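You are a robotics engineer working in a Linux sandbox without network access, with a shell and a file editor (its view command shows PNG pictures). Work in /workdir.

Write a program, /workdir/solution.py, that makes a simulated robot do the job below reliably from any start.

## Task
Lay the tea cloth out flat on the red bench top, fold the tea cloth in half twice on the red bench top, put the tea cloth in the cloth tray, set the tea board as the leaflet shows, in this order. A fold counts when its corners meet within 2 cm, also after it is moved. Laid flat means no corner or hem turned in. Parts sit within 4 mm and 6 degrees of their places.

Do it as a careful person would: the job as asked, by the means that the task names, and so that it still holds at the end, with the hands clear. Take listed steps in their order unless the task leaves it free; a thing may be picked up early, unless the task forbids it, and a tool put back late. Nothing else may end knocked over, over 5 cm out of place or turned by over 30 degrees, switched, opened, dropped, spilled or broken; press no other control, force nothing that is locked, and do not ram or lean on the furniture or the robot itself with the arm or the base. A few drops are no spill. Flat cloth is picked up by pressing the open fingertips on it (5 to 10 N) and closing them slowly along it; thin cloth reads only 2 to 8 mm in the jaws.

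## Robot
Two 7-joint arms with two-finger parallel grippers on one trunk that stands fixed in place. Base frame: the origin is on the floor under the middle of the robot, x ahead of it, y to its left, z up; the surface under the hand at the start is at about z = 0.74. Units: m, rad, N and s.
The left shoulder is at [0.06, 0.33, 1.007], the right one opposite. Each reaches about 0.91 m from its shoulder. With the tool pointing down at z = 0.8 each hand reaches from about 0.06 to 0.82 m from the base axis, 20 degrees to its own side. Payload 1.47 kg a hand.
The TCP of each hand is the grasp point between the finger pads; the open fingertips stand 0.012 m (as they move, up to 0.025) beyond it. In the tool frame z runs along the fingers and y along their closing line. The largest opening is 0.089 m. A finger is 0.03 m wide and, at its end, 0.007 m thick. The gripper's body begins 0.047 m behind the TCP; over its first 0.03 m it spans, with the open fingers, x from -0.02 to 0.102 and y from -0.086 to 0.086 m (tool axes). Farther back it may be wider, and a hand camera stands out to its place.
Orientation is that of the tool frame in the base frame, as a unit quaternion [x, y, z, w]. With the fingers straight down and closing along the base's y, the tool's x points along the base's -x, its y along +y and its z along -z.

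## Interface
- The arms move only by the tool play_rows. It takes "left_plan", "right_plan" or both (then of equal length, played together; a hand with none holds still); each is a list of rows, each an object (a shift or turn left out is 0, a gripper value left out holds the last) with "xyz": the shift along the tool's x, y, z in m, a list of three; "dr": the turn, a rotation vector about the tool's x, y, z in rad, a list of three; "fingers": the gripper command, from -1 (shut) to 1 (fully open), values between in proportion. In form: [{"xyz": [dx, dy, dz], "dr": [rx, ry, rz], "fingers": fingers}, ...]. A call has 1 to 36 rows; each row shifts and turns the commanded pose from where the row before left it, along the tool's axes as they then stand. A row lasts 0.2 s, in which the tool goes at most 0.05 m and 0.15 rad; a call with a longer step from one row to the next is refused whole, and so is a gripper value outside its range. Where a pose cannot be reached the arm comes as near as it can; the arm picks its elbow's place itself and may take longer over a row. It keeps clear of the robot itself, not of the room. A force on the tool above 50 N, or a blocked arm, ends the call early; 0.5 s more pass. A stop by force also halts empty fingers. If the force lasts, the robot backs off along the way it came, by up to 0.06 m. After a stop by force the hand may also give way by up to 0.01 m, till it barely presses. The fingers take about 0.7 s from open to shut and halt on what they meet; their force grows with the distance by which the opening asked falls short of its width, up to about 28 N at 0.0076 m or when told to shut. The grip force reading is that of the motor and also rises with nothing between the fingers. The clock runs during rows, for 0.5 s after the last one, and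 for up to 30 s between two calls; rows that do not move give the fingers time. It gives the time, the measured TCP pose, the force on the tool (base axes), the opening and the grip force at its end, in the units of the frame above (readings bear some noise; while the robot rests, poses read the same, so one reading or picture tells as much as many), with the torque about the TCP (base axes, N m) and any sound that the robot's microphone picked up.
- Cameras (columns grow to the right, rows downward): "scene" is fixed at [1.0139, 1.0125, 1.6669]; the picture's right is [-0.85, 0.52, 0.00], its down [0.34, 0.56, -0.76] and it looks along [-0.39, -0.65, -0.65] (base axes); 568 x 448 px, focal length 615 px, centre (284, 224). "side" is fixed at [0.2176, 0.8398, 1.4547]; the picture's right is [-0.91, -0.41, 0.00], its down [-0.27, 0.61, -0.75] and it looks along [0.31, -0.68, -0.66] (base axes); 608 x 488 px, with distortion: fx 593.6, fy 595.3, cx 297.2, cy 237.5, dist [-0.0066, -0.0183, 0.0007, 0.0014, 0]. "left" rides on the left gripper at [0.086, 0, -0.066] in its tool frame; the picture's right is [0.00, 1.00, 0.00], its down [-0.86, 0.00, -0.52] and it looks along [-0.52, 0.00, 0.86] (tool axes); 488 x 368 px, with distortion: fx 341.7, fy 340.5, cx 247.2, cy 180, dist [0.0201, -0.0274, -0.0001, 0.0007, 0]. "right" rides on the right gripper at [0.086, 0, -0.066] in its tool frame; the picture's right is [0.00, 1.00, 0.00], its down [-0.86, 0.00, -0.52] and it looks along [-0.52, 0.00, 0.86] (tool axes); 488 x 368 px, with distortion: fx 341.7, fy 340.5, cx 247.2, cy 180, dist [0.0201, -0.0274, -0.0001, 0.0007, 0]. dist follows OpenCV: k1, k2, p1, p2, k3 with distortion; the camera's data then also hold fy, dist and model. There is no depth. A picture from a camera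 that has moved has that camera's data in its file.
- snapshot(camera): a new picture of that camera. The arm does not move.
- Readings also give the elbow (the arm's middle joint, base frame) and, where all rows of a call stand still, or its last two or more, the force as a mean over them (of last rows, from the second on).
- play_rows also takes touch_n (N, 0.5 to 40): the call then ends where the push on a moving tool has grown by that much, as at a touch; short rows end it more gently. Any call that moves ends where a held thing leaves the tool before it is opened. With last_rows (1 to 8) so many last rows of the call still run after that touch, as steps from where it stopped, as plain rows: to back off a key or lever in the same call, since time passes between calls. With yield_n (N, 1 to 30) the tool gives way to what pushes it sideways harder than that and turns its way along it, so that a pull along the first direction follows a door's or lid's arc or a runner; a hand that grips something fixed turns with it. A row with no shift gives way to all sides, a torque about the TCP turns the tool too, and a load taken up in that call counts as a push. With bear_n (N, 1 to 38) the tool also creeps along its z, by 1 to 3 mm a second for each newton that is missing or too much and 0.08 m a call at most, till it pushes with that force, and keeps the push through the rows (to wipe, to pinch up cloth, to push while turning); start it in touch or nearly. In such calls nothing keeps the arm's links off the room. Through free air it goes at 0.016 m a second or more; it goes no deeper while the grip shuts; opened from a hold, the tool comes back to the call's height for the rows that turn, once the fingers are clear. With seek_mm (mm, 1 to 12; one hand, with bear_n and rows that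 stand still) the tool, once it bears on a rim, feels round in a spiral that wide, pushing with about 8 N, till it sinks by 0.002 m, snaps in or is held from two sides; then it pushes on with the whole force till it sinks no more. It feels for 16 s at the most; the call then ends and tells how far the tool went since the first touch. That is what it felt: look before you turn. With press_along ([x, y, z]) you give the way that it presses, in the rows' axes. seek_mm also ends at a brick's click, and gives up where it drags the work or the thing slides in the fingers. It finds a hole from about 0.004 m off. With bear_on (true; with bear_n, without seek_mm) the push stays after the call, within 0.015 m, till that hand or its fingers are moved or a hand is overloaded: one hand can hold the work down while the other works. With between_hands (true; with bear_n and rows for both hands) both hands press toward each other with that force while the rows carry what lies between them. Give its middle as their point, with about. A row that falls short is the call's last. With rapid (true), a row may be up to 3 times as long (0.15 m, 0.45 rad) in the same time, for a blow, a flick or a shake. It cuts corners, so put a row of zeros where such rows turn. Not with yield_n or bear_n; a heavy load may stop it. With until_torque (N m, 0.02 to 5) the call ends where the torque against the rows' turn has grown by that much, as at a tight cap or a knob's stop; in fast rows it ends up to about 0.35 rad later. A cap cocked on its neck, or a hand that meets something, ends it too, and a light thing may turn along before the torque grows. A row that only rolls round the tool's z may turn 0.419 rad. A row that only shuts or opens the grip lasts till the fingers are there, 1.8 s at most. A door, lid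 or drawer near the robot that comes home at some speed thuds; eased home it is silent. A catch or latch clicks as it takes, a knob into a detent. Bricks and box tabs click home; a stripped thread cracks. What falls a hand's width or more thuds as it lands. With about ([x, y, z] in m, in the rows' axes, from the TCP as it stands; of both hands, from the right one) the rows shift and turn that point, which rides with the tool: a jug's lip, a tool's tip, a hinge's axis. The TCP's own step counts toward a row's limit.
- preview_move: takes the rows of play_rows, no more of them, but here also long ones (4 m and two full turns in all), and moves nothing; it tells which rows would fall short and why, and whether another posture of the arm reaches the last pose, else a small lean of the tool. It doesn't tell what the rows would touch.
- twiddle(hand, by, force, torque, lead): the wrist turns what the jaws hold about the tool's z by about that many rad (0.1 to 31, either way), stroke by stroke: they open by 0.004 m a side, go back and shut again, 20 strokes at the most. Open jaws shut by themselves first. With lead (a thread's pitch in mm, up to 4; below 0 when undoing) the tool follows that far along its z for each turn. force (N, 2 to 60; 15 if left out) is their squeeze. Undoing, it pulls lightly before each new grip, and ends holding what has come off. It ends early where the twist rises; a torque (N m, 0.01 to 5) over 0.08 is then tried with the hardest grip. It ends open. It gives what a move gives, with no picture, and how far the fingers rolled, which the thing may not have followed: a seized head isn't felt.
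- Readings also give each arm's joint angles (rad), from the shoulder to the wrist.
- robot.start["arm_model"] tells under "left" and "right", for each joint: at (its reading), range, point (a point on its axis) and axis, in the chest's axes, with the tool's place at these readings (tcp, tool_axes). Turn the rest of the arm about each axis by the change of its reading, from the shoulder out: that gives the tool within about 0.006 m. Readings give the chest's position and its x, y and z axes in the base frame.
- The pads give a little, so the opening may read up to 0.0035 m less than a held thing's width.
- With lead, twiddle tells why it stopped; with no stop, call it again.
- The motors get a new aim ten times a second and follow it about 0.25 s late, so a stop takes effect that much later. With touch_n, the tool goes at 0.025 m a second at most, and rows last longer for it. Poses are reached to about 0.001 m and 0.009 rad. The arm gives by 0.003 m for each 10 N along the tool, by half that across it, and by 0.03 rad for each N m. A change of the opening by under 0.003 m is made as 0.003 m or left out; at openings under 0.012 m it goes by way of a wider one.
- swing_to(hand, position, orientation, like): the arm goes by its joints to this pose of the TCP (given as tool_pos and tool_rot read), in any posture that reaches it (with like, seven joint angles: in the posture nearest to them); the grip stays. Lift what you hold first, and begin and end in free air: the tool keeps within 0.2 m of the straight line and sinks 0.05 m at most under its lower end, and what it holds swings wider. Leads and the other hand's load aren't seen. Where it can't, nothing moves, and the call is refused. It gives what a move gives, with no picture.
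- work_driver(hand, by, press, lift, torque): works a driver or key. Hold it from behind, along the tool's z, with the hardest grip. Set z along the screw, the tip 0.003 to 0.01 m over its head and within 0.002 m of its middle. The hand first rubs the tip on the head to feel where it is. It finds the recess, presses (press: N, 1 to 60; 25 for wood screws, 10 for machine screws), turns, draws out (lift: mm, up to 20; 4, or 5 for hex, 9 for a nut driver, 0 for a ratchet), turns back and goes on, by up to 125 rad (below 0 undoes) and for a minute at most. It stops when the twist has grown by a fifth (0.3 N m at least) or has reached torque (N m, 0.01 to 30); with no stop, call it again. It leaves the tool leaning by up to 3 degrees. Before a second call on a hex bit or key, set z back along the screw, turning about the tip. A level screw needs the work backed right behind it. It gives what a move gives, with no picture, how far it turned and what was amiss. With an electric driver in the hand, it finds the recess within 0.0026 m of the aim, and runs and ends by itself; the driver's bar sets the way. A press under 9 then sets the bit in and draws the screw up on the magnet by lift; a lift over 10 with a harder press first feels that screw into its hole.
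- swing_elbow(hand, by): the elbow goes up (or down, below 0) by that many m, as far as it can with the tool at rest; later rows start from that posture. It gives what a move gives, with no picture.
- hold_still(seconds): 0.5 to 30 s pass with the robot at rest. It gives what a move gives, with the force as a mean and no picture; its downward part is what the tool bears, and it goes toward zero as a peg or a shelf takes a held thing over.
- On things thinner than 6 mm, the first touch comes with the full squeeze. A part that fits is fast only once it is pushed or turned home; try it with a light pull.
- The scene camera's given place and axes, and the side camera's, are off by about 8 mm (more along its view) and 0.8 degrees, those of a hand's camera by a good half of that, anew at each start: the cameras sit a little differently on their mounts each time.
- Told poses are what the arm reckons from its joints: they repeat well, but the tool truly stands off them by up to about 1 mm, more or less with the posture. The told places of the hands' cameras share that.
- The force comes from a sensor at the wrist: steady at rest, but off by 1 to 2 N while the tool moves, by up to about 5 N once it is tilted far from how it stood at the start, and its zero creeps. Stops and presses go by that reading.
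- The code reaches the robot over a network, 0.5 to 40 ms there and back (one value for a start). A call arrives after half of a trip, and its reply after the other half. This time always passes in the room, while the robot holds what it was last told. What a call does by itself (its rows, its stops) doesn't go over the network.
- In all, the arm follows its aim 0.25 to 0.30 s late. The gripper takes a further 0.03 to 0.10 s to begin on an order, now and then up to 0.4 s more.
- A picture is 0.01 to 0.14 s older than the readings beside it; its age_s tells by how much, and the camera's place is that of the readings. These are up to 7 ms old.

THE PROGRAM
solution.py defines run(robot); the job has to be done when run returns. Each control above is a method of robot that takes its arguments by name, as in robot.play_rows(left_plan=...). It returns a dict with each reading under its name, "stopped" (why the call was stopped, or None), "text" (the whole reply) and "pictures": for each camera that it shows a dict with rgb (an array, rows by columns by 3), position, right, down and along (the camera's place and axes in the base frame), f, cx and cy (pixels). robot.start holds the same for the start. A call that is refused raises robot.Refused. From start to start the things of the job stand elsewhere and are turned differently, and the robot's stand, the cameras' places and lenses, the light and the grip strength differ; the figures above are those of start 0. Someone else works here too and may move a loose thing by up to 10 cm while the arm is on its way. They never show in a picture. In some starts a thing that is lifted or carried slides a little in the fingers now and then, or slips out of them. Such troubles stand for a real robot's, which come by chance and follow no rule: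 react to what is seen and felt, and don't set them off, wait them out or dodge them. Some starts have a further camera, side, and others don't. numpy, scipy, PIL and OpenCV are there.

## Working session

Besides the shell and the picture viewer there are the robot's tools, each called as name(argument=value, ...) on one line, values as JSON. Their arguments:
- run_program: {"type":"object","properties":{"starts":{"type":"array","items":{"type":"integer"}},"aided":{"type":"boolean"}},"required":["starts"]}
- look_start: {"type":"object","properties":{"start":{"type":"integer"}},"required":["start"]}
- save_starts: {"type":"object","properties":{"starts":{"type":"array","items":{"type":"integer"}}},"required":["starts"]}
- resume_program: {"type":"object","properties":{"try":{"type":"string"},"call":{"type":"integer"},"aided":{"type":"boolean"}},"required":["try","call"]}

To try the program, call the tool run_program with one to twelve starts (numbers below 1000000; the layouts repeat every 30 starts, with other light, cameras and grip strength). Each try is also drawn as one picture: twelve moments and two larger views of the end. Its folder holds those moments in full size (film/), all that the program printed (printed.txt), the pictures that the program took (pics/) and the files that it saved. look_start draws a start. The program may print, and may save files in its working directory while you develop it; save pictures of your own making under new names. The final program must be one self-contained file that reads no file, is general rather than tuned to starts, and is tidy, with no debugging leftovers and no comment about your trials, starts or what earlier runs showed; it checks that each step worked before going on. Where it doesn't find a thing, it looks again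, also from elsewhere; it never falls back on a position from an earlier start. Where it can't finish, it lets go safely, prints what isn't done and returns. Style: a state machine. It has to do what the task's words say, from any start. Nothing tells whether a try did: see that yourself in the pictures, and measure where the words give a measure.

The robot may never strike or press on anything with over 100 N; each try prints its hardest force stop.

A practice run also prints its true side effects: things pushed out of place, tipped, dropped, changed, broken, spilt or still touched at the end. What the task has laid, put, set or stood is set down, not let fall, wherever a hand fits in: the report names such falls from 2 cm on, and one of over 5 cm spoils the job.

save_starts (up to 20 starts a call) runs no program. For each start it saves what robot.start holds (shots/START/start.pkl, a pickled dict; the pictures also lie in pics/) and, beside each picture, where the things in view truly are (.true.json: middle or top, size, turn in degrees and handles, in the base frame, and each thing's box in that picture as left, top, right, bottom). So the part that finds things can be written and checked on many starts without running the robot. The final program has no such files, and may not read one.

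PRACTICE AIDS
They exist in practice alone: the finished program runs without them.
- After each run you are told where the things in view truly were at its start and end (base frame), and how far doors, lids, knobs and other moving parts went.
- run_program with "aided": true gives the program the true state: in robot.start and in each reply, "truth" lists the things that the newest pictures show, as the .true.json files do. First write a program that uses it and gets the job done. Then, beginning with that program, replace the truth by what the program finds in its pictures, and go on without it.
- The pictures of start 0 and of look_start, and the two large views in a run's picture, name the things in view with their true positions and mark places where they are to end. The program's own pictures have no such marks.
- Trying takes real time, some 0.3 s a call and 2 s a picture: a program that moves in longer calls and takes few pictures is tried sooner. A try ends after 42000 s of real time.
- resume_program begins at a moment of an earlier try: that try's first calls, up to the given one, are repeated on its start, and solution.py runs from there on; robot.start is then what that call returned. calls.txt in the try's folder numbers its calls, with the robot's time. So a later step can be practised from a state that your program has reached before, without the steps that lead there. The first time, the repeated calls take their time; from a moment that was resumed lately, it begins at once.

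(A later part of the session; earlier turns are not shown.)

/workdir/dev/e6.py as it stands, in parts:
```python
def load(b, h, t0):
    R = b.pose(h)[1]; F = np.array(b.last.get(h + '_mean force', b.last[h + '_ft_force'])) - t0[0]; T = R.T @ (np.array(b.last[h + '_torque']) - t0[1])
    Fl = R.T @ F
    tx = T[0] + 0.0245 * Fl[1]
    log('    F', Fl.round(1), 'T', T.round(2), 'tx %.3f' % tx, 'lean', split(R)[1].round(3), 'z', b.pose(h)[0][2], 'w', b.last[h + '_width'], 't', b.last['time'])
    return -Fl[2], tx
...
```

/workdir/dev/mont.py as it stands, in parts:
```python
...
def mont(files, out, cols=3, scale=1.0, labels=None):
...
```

```bash
cd /workdir && cat dev/vis0.py dev/mont.py dev/show.sh dev/e6.py; cat shots/0/pics/000_scene.true.json | head -c 5000
```

```text
class View:
    def __init__(s, pic, width=None, fix=None):
        s.rgb = pic['rgb']; s.h, s.w = s.rgb.shape[:2]
        s.R = np.array([pic['right'], pic['down'], pic['along']], float).T
        s.p = np.array(pic['position'], float)
        s.K = np.array([[pic['f'], 0, pic['cx']], [0, pic.get('fy', pic['f']), pic['cy']], [0, 0, 1.]])
        s.dist = np.array(pic.get('dist', np.zeros(5)), float)
        s.valid = np.full((s.h, s.w), 255, np.uint8)
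        if width is not None:
            s.mask_fingers(width)
        if fix is not None:
            s.p = s.p + s.R @ fix[:3]; s.R = s.R @ Rot.from_rotvec(fix[3:]).as_matrix()
    def mask_fingers(s, width):
        axes = np.array([[0, 1, 0], [-0.855, 0, -0.518], [-0.518, 0, 0.855]])
        for sg in (-1, 1):
            pts = [[x, sg * (width / 2 + y), z] for x in (-0.021, 0.021) for y, z in ((-0.006, tip(width) + 0.006), (0.014, tip(width) + 0.006), (-0.006, -0.05), (0.04, -0.05))]
            px = s.pixels((np.array(pts) - CAM) @ axes.T)
            cv2.fillConvexPoly(s.valid, cv2.convexHull(px.astype(np.int32)), 0)
    def pixels(s, c):
        z = np.maximum(c[..., 2], 1e-3); x, y = c[..., 0] / z, c[..., 1] / z
        r = np.minimum(x * x + y * y, 1.2); k1, k2, p1, p2, k3 = s.dist
        g = 1 + r * (k1 + r * (k2 + r * k3))
        u = x * g + 2 * p1 * x * y + p2 * (r + 2 * x * x); v = y * g + p1 * (r + 2 * y * y) + 2 * p2 * x * y
        return np.stack([s.K[0, 0] * u + s.K[0, 2], s.K[1, 1] * v + s.K[1, 2]], -1)
    def project(s, P):
        return s.pixels((np.asarray(P, float) - s.p) @ s.R)
    def ground(s, px, z):
        px = np.asarray(px, float)
        n = cv2.undistortPoints(px.reshape(-1, 1, 2), s.K, s.dist).reshape(-1, 2)
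        d = np.c_[n, np.ones(len(n))] @ s.R.T
        return (s.p + d * ((z - s.p[2]) / d[:, 2])[:, None]).reshape(px.shape[:-1] + (3,))
    def ortho(s, origin, shape, res, z):
        y, x = np.mgrid[:shape[0], :shape[1]]
        px = s.project(np.stack([origin[0] + x * res, origin[1] + y * res, np.full(shape, z)], -1)).astype(np.float32)
        return cv2.remap(s.rgb, px, None, cv2.INTER_LINEAR), cv2.remap(s.valid, px, None, cv2.INTER_NEAREST) > 0
def chroma(rgb, blur=0.8):
    f = np.log(cv2.GaussianBlur(rgb.astype(np.float32), (0, 0), blur) + 6)
    return f[..., 1] - f[..., 0], f[..., 2] - f[..., 1], f.mean(-1)
import sys, cv2, numpy as np
def mont(files, out, cols=3, scale=1.0, labels=None):
    ims=[]
    for i,f in enumerate(files):
        im=cv2.imread(f) if isinstance(f,str) else f
        if im is None: im=np.zeros((100,100,3),np.uint8)
        im=cv2.resize(im,None,fx=scale,fy=scale,interpolation=cv2.INTER_AREA if scale<1 else cv2.INTER_CUBIC)
        lab=labels[i] if labels else (f[-28:] if isinstance(f,str) else str(i))
        cv2.putText(im,lab,(4,14),0,0.45,(0,255,255),1)
        ims.append(im)
    h=max(i.shape[0] for i in ims); w=max(i.shape[1] for i in ims)
    rows=(len(ims)+cols-1)//cols
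    M=np.zeros((rows*h,cols*w,3),np.uint8)
    for k,im in enumerate(ims):
        r,c=divmod(k,cols); M[r*h:r*h+im.shape[0],c*w:c*w+im.shape[1]]=im
    cv2.imwrite(out,M)
if __name__=='__main__':
    mont(sys.argv[4:],sys.argv[1],int(sys.argv[2]),float(sys.argv[3]))
#!/bin/bash
# usage: show.sh runprefix cols scale [grep]
cd /workdir
python3 dev/mont.py view/a.png $2 $3 $(for d in $(ls -dv runs/$1*); do ls $d/pics/*.png | grep -v /000_ | grep -E "${4:-.}"; done)
def load(b, h, t0):
    R = b.pose(h)[1]; F = np.array(b.last.get(h + '_mean force', b.last[h + '_ft_force'])) - t0[0]; T = R.T @ (np.array(b.last[h + '_torque']) - t0[1])
    Fl = R.T @ F
    tx = T[0] + 0.0245 * Fl[1]
    log('    F', Fl.round(1), 'T', T.round(2), 'tx %.3f' % tx, 'lean', split(R)[1].round(3), 'z', b.pose(h)[0][2], 'w', b.last[h + '_width'], 't', b.last['time'])
    return -Fl[2], tx
def run(robot):
    b = Bot(robot); h = 'right'
    C = np.array(cl(b, 'right')['own_corners'])
    for w, force, mode in ((0.035, 8, 'yield'), (0.035, 8, 'torque'), (0.07, 9, 'plain')):
        log(mode)
        d = unit([0.45, 0.9]); p = C[1, :2] + d * (0.035 if w < 0.045 else 0.06)
        R = orient(ang(d))
        b.go(right=[([*p, 0.80], R), ([*p, TZ + tip(w) + 0.008], R)], width=w)
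        t0 = np.array(b.last[h + '_ft_force']), np.array(b.last[h + '_torque'])
        b.play(right_plan=[{'xyz': [0, 0, 0.003]}] * 10, touch_n=3)
        steps = [v for v in np.arange(w - 0.006, 0.0125, -0.006)]
        opt = {}
        b.play(right_plan=[{}] * 3, bear_n=force, bear_on=True); F, tx = load(b, h, t0)
        if mode == 'yield':
            opt = dict(yield_n=1)
            try:
                b.play(right_plan=[{}] * 8, bear_n=force, **opt); load(b, h, t0)
            except robot.Refused as e:
                log(e); opt = {}
        if mode == 'torque':
            for i in range(6):
                e = tx / max(F, 2) / (w / 2 + 0.0035)
                if abs(e) < 0.35: break
                b.play(right_plan=[{'dr': [0.02 * np.clip(e, -1, 1), 0, 0]}] + [{}] * 2, bear_n=force, bear_on=True, about=[0, 0, 0.0245]); F, tx = load(b, h, t0)
        b.play(right_plan=[{'fingers': cmd(v)} for v in steps], bear_n=force, **opt); load(b, h, t0); b.snap('right')
        b.play(right_plan=[{'fingers': -1}], bear_n=force); load(b, h, t0)
        b.go(right=(b.pose('right')[0] + [0, 0, 0.025], None), step=0.0125); st(b, ' up', ['right']); cl(b, 'right')
        b.go(right=([*p, TZ + tip(0) + 0.005], None), step=0.0125)
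        grip(b, ['right'], w)
        b.go(right=([*p, 0.82], None), step=0.02)
        C = np.array(cl(b, 'right')['own_corners'])
{"time_s": 0.0, "things": [{"name": "tea cloth", "centre": [0.613, 0.03, 0.757], "corners": [[0.554, 0.118, 0.747], [0.568, -0.066, 0.741], [0.651, -0.078, 0.753], [0.728, 0.066, 0.755]], "top_z": 0.795, "own_corners": [[0.593, 0.125, 0.745], [0.565, 0.027, 0.741], [0.568, -0.066, 0.741], [0.719, 0.053, 0.741]], "lies_open": 0.29, "box": [158, 213, 244, 269]}, {"name": "red bench top", "top": [0.725, 0.03, 0.74], "size": [1.39, 0.79], "yaw": -90.0}, {"name": "tray", "top": [0.667, 0.33, 0.745], "size": [0.2, 0.2], "yaw": -78.0}, {"name": "tea board", "centre": [0.428, 0.399, 0.751], "size": [0.252, 0.148, 0.022], "yaw": -85.0, "tilt": 0, "foot_top_z": [0.74, 0.762], "box": [297, 259, 438, 376]}, {"name": "brewing pot", "centre": [0.789, -0.32, 0.771], "size": [0.058, 0.057, 0.062], "yaw": -50.0, "tilt": 0, "foot_top_z": [0.74, 0.802], "box": [59, 161, 86, 194]}, {"name": "leaf caddy", "centre": [0.468, -0.125, 0.772], "size": [0.044, 0.044, 0.064], "yaw": -96.0, "tilt": 0, "foot_top_z": [0.74, 0.804], "box": [215, 163, 234, 193]}, {"name": "tasting cup", "centre": [0.495, -0.243, 0.759], "size": [0.044, 0.042, 0.038], "yaw": -28.0, "tilt": 0, "foot_top_z": [0.74, 0.778], "box": [186, 152, 203, 171]}, {"name": "tasting cup", "centre": [0.338, -0.113, 0.759], "size": [0.044, 0.042, 0.038], "yaw": 161.0, "tilt": 0, "foot_top_z": [0.74, 0.778], "box": [263, 159, 280, 178]}, {"name": "tasting cup", "centre": [0.583, -0.18, 0.759], "size": [0.044, 0.042, 0.038], "yaw": -25.0, "tilt": 0, "foot_top_z": [0.74, 0.778], "box": [164, 174, 182, 194]}, {"name": "tasting cup", "centre": [0.595, -0.495, 0.759], "size": [0.044, 0.042, 0.038], "yaw": -45.0, "tilt":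 0, "foot_top_z": [0.74, 0.778], "box": [115, 120, 131, 138]}, {"name": "tea strainer", "centre": [0.736, -0.121, 0.762], "size": [0.058, 0.057, 0.045], "yaw": 23.0, "tilt": 0, "foot_top_z": [0.74, 0.785], "box": [109, 202, 135, 230]}, {"name": "pot lid", "centre": [0.415, -0.363, 0.755], "size": [0.051, 0.051, 0.03], "yaw": -73.0, "tilt": 0, "foot_top_z": [0.74, 0.77], "box": [193, 129, 212, 143]}, {"name": "cloth tray", "centre": [0.667, 0.33, 0.749], "size": [0.21, 0.21, 0.018], "yaw": -78.0, "tilt": 0, "foot_top_z": [0.74, 0.758], "box": [167, 282, 319, 406]}]}
```

View /workdir/start0/pics/000_scene.png

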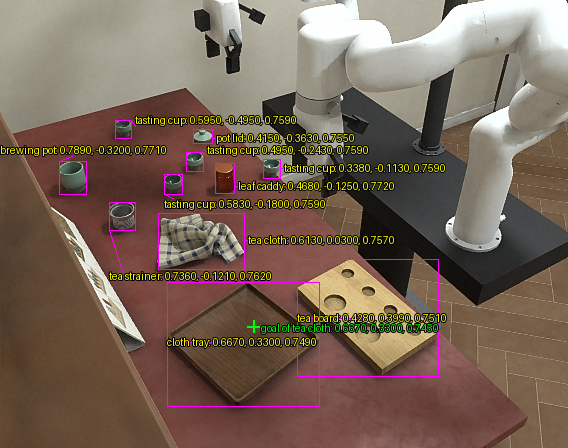

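```bash
cd /workdir && ls runs/006_start7/pics runs/009_start24/pics | head -100; cat dev/e5.py; cat runs/009_start24/log.txt | cut -c1-260; dev/show.sh 009_start24 4 0.8
```

```text
runs/006_start7/pics:
000_left.json
000_left.png
000_right.json
000_right.png
000_scene.json
000_scene.png
000_side.json
000_side.png
007_left.json
007_left.png
008_right.json
008_right.png
011_left.json
011_left.png
012_right.json
012_right.png
015_left.json
015_left.png
016_right.json
016_right.png
018_left.json
018_left.png
019_right.json
019_right.png
022_left.json
022_left.png
023_right.json
023_right.png
025_left.json
025_left.png

runs/009_start24/pics:
000_left.json
000_left.png
000_right.json
000_right.png
000_scene.json
000_scene.png
000_side.json
000_side.png
004_scene.json
004_scene.png
013_scene.json
013_scene.png
017_right.json
017_right.png
024_right.json
024_right.png
028_scene.json
028_scene.png
032_left.json
032_left.png
040_left.json
040_left.png
043_scene.json
043_scene.png
049_right.json
049_right.png
def run(robot):
    b = Bot(robot); V = START // 30
    t = truth(robot.start, 'tea cloth')[0]; c = np.array(t['centre'])
    b.home(); b.snap('scene')
    wx, wy = work_centre(robot.start['truth'])
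    P = c[:2] + 0.045 * dirn(V * 2.1 + START)
    take(b, 'left', P, PI)
    RL = orient(PI + 0.8)
    b.go(left=[([*P, 1.0], None), ([wx - 0.13, wy - 0.13, 1.15], RL)]); cl(b)
    b.go(left=[([wx - 0.13, wy - 0.13, 1.09], RL), ([wx + 0.08, wy + 0.08, 0.84], RL), ([wx + 0.12, wy + 0.13, 0.81], RL)], step=0.03)
    b.go(right=look_pose([wx - 0.05, wy - 0.07, TZ], 0.3, PI / 4, 0.15))
    C = np.array(cl(b, 'right')['own_corners']); l = b.pose('left')[0]
    k = np.argmax(np.linalg.norm(C - l, axis=1)); d = unit(l[:2] - C[k, :2]); L = np.linalg.norm(C[k] - l + [0, 0, 0.024])
    log('first', k, L)
    take(b, 'right', C[k, :2] + d * 0.028, ang(d)); b.snap('right')
    half = L / 2 - 0.035
    b.go(left=([wx + 0.13, wy + half, 1.09], orient(1.5 * PI)), right=([wx + 0.13, wy - half, 1.09], orient(PI / 2)), step=0.03)
    half = stretch(b, L + 0.05) / 2 - 0.003; cl(b)
    path = [(wx + 0.13, 1.04, half), (wx - 0.08, 0.83, half), (wx - 0.15, 0.80, half), (wx - 0.15, 0.785, min(half, 0.14))]
    b.go(right=[([x, wy - e, z], None) for x, z, e in path], left=[([x, wy + e, z], None) for x, z, e in path], step=0.03)
    grip(b, ['left'], 0.04)
    b.go(left=[(b.pose('left')[0] + [0, 0, 0.08], None), look_pose([wx, wy, TZ], 0.4, 1.3 * PI, 0.15)])
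    C = np.array(cl(b, 'left')['own_corners']); r = b.pose('right')[0]
    k2 = np.argmax(C[:, 0]); d = unit(np.array([wx - 0.15, wy]) - C[k2, :2]); log('second', k2)
    take(b, 'left', C[k2, :2] + d * 0.028, ang(d)); b.snap('left')
    b.go(left=([wx + 0.13, wy + 0.105, 1.09], orient(1.25 * PI)), right=([wx + 0.13, wy - 0.105, 1.09], orient(0.75 * PI)), step=0.03)
    half = stretch(b, 0.30) / 2 - 0.003; cl(b)
    path = [(wx + 0.16, 1.05), (wx - 0.08, 0.80), (wx - 0.14, 0.772)]
    b.go(right=[([x, wy - half, z], None) for x, z in path], left=[([x, wy + half, z], None) for x, z in path], step=0.03); st(b, 'laid')
    grip(b, ['left', 'right'], 0.03)
    b.go(**{h: (b.pose(h)[0] + [0, 0, 0.08], None) for h in SH}, step=0.02)
    b.go(right=look_pose([wx - 0.02, wy, TZ], 0.45, PI, 0.4), left=([0.4, 0.4, 1.0], None), width=0.089); cl(b, 'right')
work (np.float64(0.18026248499962502), np.float64(0.5800000000000002), np.float64(0.049999999999999906))
pinch t 14.7 | l [.5845 .0324 .7684] F[.8 -.5 6.8] w.0036 g19.9 
held t 16.6 | l [.5829 .0331 .7889] F[.1 .1 -.1] w.0036 g19.8 
   cloth {'top_z': 1.135 'own_corners': [[.423 -.034 .856] [.472 -.119 .896] [.405 -.131 1.083] [.473 -.085 .983]] 'lies_open': .13}
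   cloth {'top_z': .798 'own_corners': [[.513 .101 .743] [.565 .016 .741] [.672 .115 .75] [.677 .09 .741]] 'lies_open': .28}
first 1 0.21874562852774912
pinch t 34.3 | r [.583 .0405 .7669] F[-.5 .7 5.8] w.0 g16.6 
held t 36.2 | r [.5825 .0389 .7881] F[-.2 -.3 .1] w.0 g16.3 
  SHORT left 0.0964685683076694
  SHORT right 0.12158295343786797
stretch 0.269 t 41.6 | l [.7236 .1982 1.0031] F[-.1 -.1 -.2] w.0036 g19.9 | r [.6464 -.0576 .9747] F[-.2 -.1 .1] w.0 g16.5 
   cloth {'top_z': .989 'own_corners': [[.645 .201 .741] [.76 .165 .745] [.701 .142 .93] [.749 .192 .833]] 'lies_open': .14}
  SHORT right 0.3382902155802001
  SHORT left 0.373603987319973
  SHORT left 0.11248884331360091
   cloth {'top_z': .831 'own_corners': [[.689 .22 .741] [.737 .14 .741] [.69 .122 .75] [.742 .192 .741]] 'lies_open': .17}
second 3
pinch t 51.8 | l [.7188 .179 .7752] F[-.2 -.1 8.2] w.0064 g16.6 
held t 54.1 | l [.7166 .1803 .7934] F[.4 .0 -.1] w.0036 g19.7 
  SHORT left 0.26823526986584006
  SHORT right 0.0846114649441789
stretch 0.301 t 56.7 | l [.7156 .1728 .8272] F[.2 -.2 -.2] w.0036 g19.9 | r [.6817 -.0652 1.0087] F[-.2 -.2 .2] w.0 g16.1 
   cloth {'top_z': .843 'own_corners': [[.689 .203 .742] [.727 .122 .741] [.692 .116 .79] [.748 .187 .744]] 'lies_open': .15}
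  SHORT right 0.33971250426188293
  SHORT left 0.29180826380544306
laid t 57.7 | l [.7188 .176 .8554] F[.2 .0 .5] w.0036 g19.8 | r [.6823 -.066 1.008] F[-.2 -.2 .0] w.0 g16.0 
  SHORT left 0.05950067226510963
  SHORT right 0.07621797688209789
   cloth {'top_z': .821 'own_corners': [[.694 .189 .741] [.701 .107 .741] [.685 .108 .742] [.756 .187 .741]] 'lies_open': .2}
```

View /workdir/view/a.png

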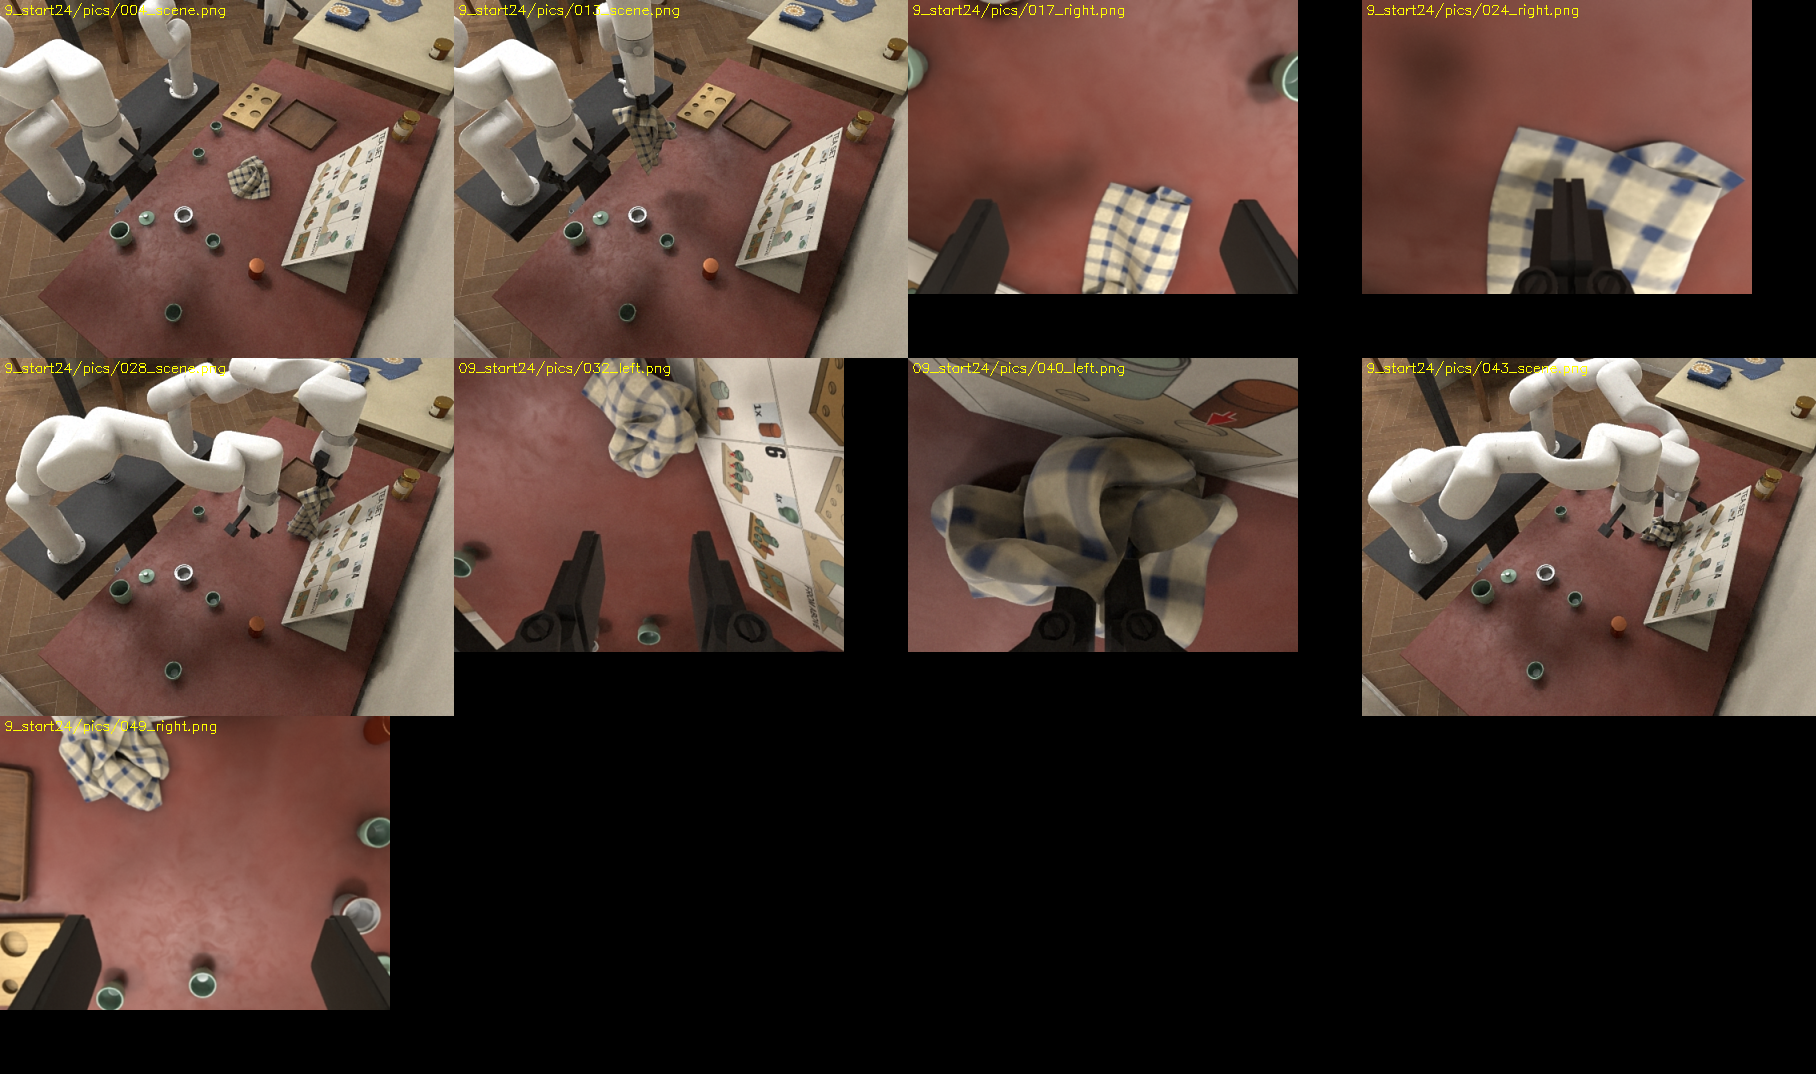

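```bash
cd /workdir && cat > dev/lay.py <<'E'
import json,glob,numpy as np,cv2,sys
sys.path.insert(0,'dev')
from mont import mont
def things(s):
    T=[]
    for f in sorted(glob.glob(f'shots/{s}/pics/*.true.json')):
        for t in json.load(open(f))['things']:
            k=t.get('centre',t.get('top'))
            if not any(u['name']==t['name'] and u.get('centre',u.get('top'))==k for u in T): T.append(t)
    return T
if __name__=='__main__':
    ims=[]
    S=250
    def px(p): return (int((0.95-p[1])*S),int((1.2-p[0])*S))
    for s in range(30):
        im=np.full((290,440,3),30,np.uint8)
        for t in sorted(things(s),key=lambda t:t['name']!='red bench top'):
            c=t.get('centre',t.get('top'))
            if t['name']=='tea cloth':
                cv2.fillPoly(im,[np.array([px(p) for p in t['corners']])],(220,220,220)); continue
            if t['name']=='tray': continue
            a=np.radians(t['yaw']);u=np.array([np.cos(a),np.sin(a)]);v=np.array([-u[1],u[0]])
            col={'red bench top':(50,50,110),'tea board':(80,190,220),'cloth tray':(40,90,140),'leaf caddy':(0,120,255),'tasting cup':(100,220,100),'brewing pot':(0,130,0),'tea strainer':(200,200,200),'pot lid':(220,220,0)}.get(t['name'],(255,120,255))
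            if t['size'][0]<.07: cv2.circle(im,px(c),int(t['size'][0]/2*S),col,-1)
            else: cv2.fillPoly(im,[np.array([px(np.array(c[:2])+u*i*t['size'][0]/2+v*j*t['size'][1]/2) for i,j in((1,1),(1,-1),(-1,-1),(-1,1))])],col)
        for y in(.33,-.33): cv2.circle(im,px((.06,y)),int(.72*S),(120,120,120),1)
        ims.append(im)
    mont(ims,'view/a.png',5,0.9)
    print(set(t['name'] for s in range(30) for t in things(s)))
E
python3 dev/lay.py
```

```text
{'tea strainer', 'cloth tray', 'brewing pot', 'tasting cup', 'pot lid', 'leaflet', 'red bench top', 'tray', 'tea cloth', 'tea board', 'leaf caddy'}
```

View /workdir/view/a.png

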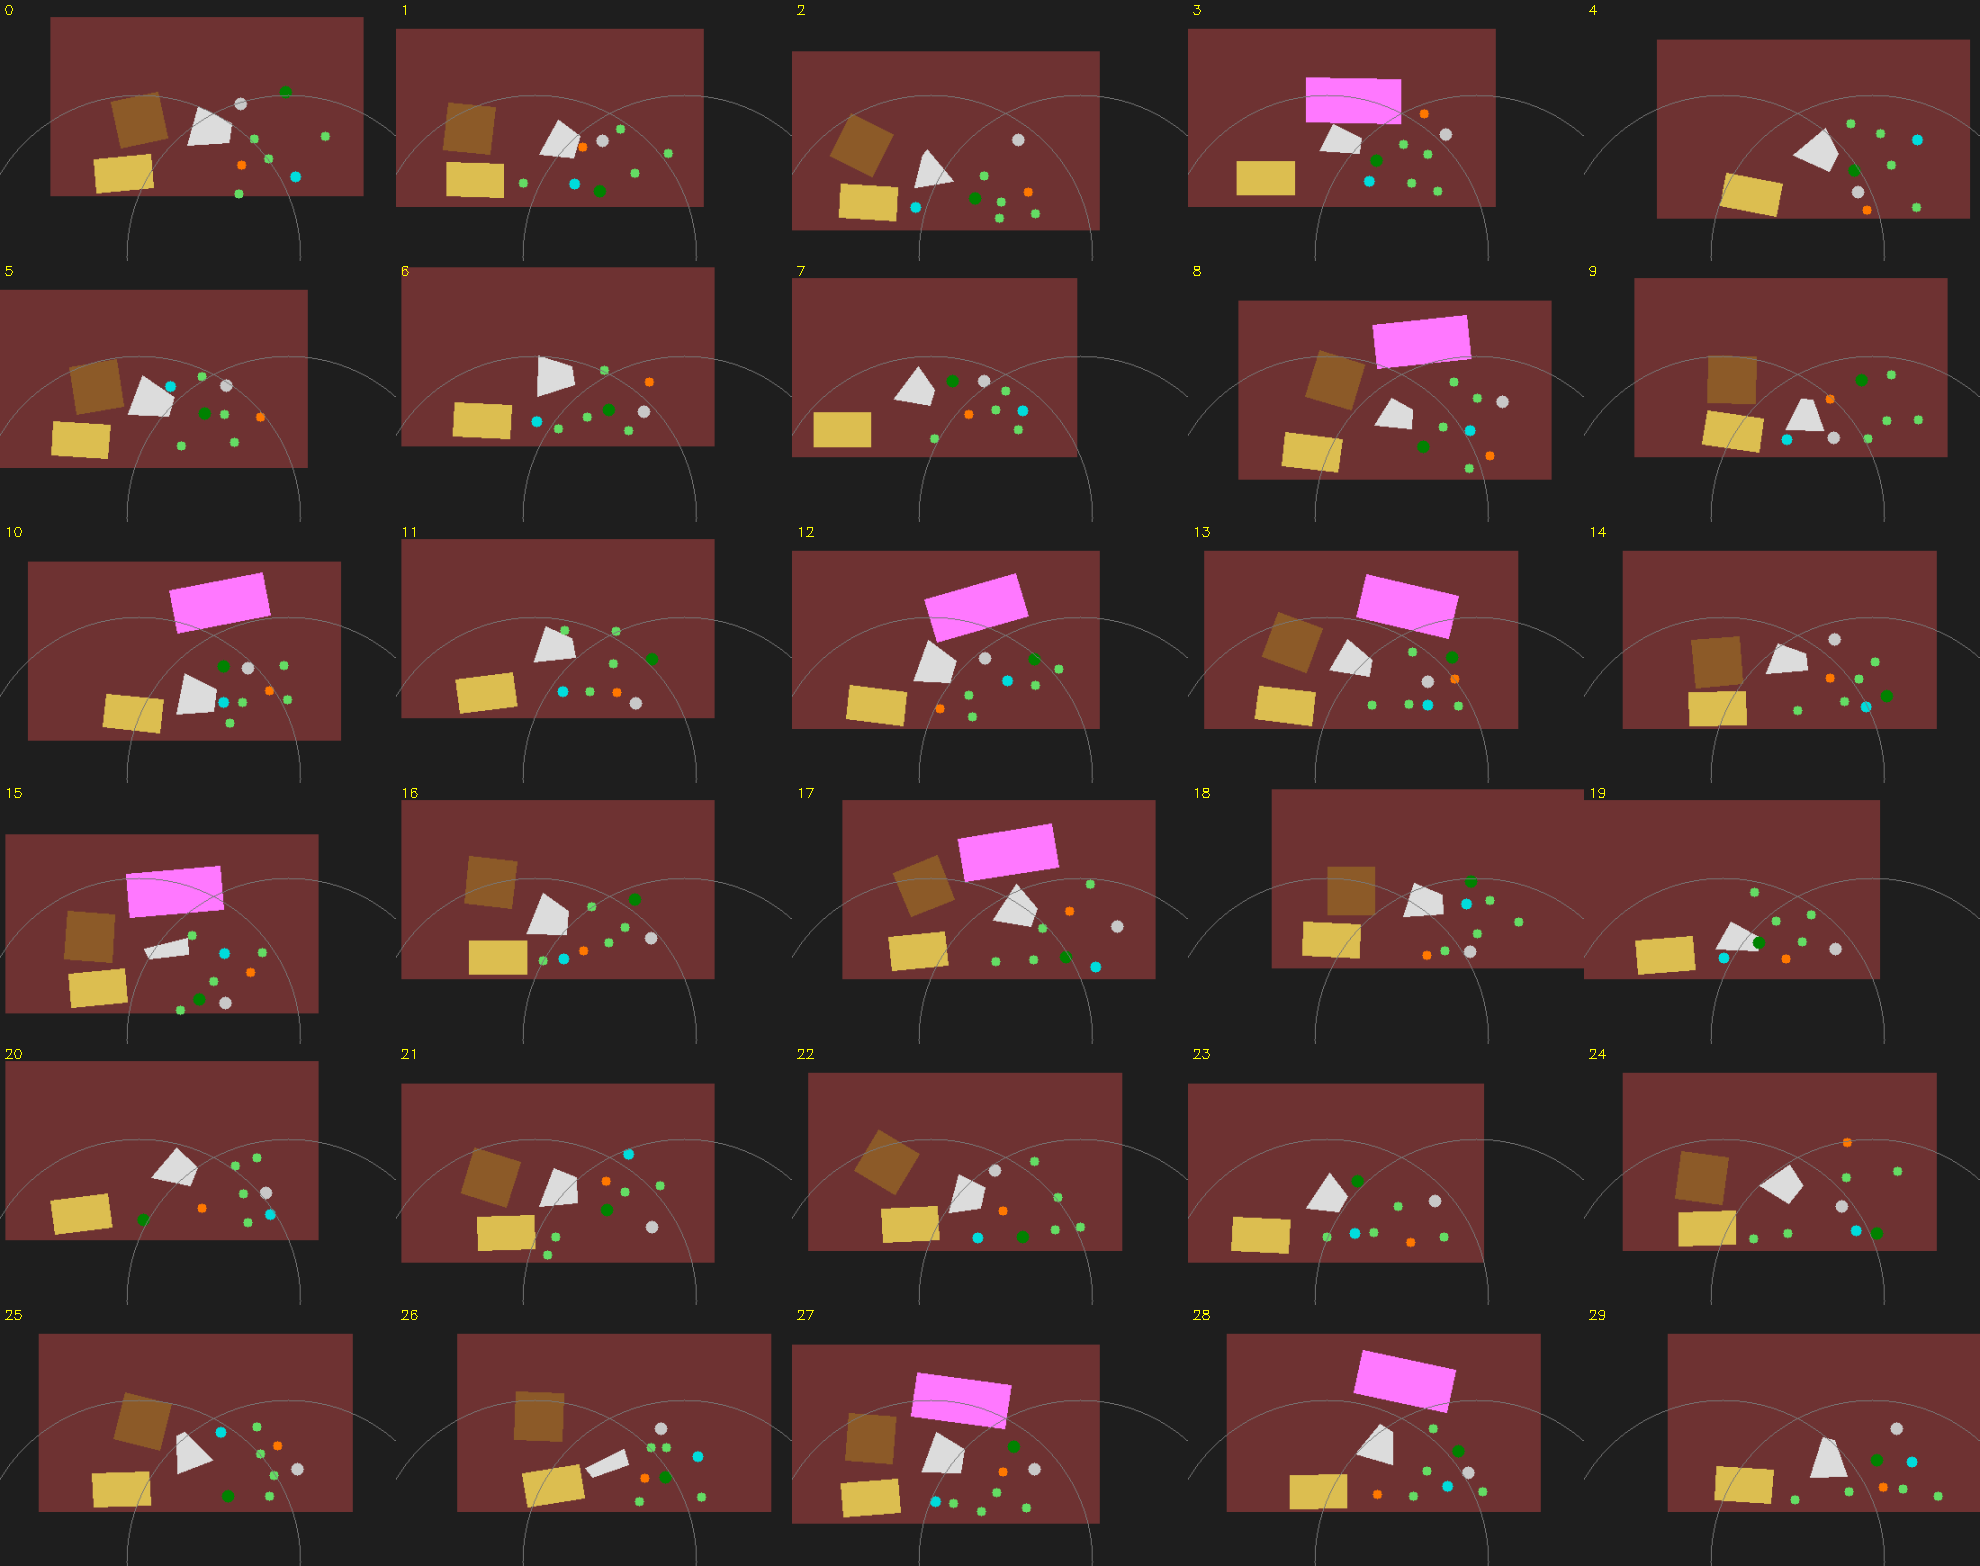

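```bash
cd /workdir
cat runs/009_start24/pics/017_right.json; ls runs/*/pics/*_right.png runs/*/pics/*_left.png | grep -v /000_ | wc -l; ls runs/009_*/pics/*_right.png runs/009_*/pics/*_left.png runs/008*/pics/*t.png runs/007*/pics/*t.png | grep -v /000_ | tr '\n' ' '; cat runs/011_start24/calls.txt | head -20
```

```text
{"position": [0.4492, -0.1014, 1.0179], "right": [-0.7051, 0.7092, 0.0006], "down": [0.656, 0.6519, 0.3804], "along": [0.2693, 0.2686, -0.9248], "f": 341.7, "cx": 247.2, "cy": 180.0, "fy": 340.5, "dist": [0.0201, -0.0274, -0.0001, 0.0007, 0], "model": "radial", "age_s": 0.04}130
runs/007_start18/pics/005_left.png runs/007_start18/pics/009_left.png runs/007_start18/pics/011_left.png runs/007_start18/pics/014_right.png runs/007_start18/pics/018_right.png runs/007_start18/pics/032_right.png runs/007_start48/pics/005_left.png runs/007_start48/pics/009_left.png runs/007_start48/pics/011_left.png runs/007_start48/pics/014_right.png runs/007_start48/pics/017_right.png runs/007_start48/pics/032_right.png runs/007_start78/pics/005_left.png runs/007_start78/pics/009_left.png runs/007_start78/pics/011_left.png runs/007_start78/pics/014_right.png runs/007_start78/pics/017_right.png runs/007_start78/pics/032_right.png runs/008_start14/pics/005_right.png runs/008_start14/pics/008_right.png runs/008_start14/pics/010_left.png runs/008_start14/pics/013_left.png runs/008_start14/pics/017_left.png runs/008_start14/pics/019_left.png runs/008_start14/pics/022_right.png runs/008_start14/pics/026_right.png runs/008_start14/pics/041_right.png runs/009_start14/pics/017_right.png runs/009_start14/pics/024_right.png runs/009_start14/pics/032_left.png runs/009_start14/pics/040_left.png runs/009_start14/pics/049_right.png runs/009_start24/pics/017_right.png runs/009_start24/pics/024_right.png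 runs/009_start24/pics/032_left.png runs/009_start24/pics/040_left.png runs/009_start24/pics/049_right.png runs/009_start28/pics/016_right.png runs/009_start28/pics/023_right.png runs/009_start28/pics/030_left.png runs/009_start28/pics/037_left.png runs/009_start28/pics/047_right.png runs/009_start54/pics/016_right.png runs/009_start54/pics/025_right.png runs/009_start54/pics/034_left.png runs/009_start54/pics/041_left.png runs/009_start54/pics/051_right.png 1 3.7 s swing_to
2 7.2 s swing_to
3 7.2 s snapshot
4 10.8 s play_rows
5 12.1 s play_rows
6 14.7 s play_rows
7 15.8 s play_rows
8 16.6 s play_rows
9 19.9 s play_rows
10 20.0 s snapshot
11 24.2 s play_rows
12 28.6 s play_rows
13 28.6 s snapshot
14 30.4 s play_rows
15 31.7 s play_rows
16 32.9 s play_rows
17 35.1 s play_rows
18 36.9 s play_rows
19 36.9 s snapshot
20 42.5 s play_rows
```

```bash
cd /workdir && python3 - <<'E'
import pickle,numpy as np
d=pickle.load(open('shots/0/start.pkl','rb'))
print(d.keys())
print({k:(v if k!='rgb' else v.shape) for k,v in d['pictures']['left'].items()})
import pprint
print(d['arm_model']['left'])
E
```

```text
dict_keys(['stopped', 'text', 'time', 'left_tool_pos', 'left_tool_rot', 'left_ft_force', 'left_torque', 'left_width', 'left_grasp_force', 'left_joint angles', 'left_elbow', 'right_tool_pos', 'right_tool_rot', 'right_ft_force', 'right_torque', 'right_width', 'right_grasp_force', 'right_joint angles', 'right_elbow', 'chest position', 'chest axes', 'pictures', 'arm_model'])
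{'position': array([0.3808, 0.2579, 1.0781]), 'right': array([-5.e-04,  1.e+00,  6.e-04]), 'down': array([8.552e-01, 1.000e-04, 5.184e-01]), 'along': array([ 5.184e-01,  8.000e-04, -8.552e-01]), 'f': 341.7, 'cx': 247.2, 'cy': 180.0, 'fy': 340.5, 'dist': array([ 0.0201, -0.0274, -0.0001,  0.0007,  0.    ]), 'model': 'radial', 'age_s': 0.039, 'rgb': (368, 488, 3)}
{'at': [1.494, -0.55973, -1.08507, 2.1094, -0.50353, 1.34582, -2.53893], 'range': [[-3.05433, 3.05433], [-2.02458, 2.05949], [-3.05433, 3.05433], [-0.05236, 3.15905], [-3.05433, 3.05433], [-1.65806, 3.10669], [-3.05433, 3.05433]], 'point': [[0.06, 0.33, 0.0], [0.06, 0.33, 0.0], [0.0481, 0.4851, 0.2483], [0.096, 0.4679, 0.2613], [0.4048, 0.3011, 0.2516], [0.4048, 0.3011, 0.2516], [0.4676, 0.2581, 0.1546]], 'axis': [[0.0, 0.0, -1.0], [0.9971, 0.0767, 0.0], [0.0407, -0.5293, -0.8474], [0.4081, 0.783, -0.4695], [-0.8038, 0.5519, 0.2219], [0.5663, 0.8242, 0.0012], [-0.0017, -0.0003, 1.0]], 'slides': [False, False, False, False, False, False, False], 'tcp': [0.4679, 0.2582, 0.0049], 'tool_axes': [[-1.0, -0.0007, -0.0017], [-0.0007, 1.0, 0.0003], [0.0017, 0.0003, -1.0]]}
```

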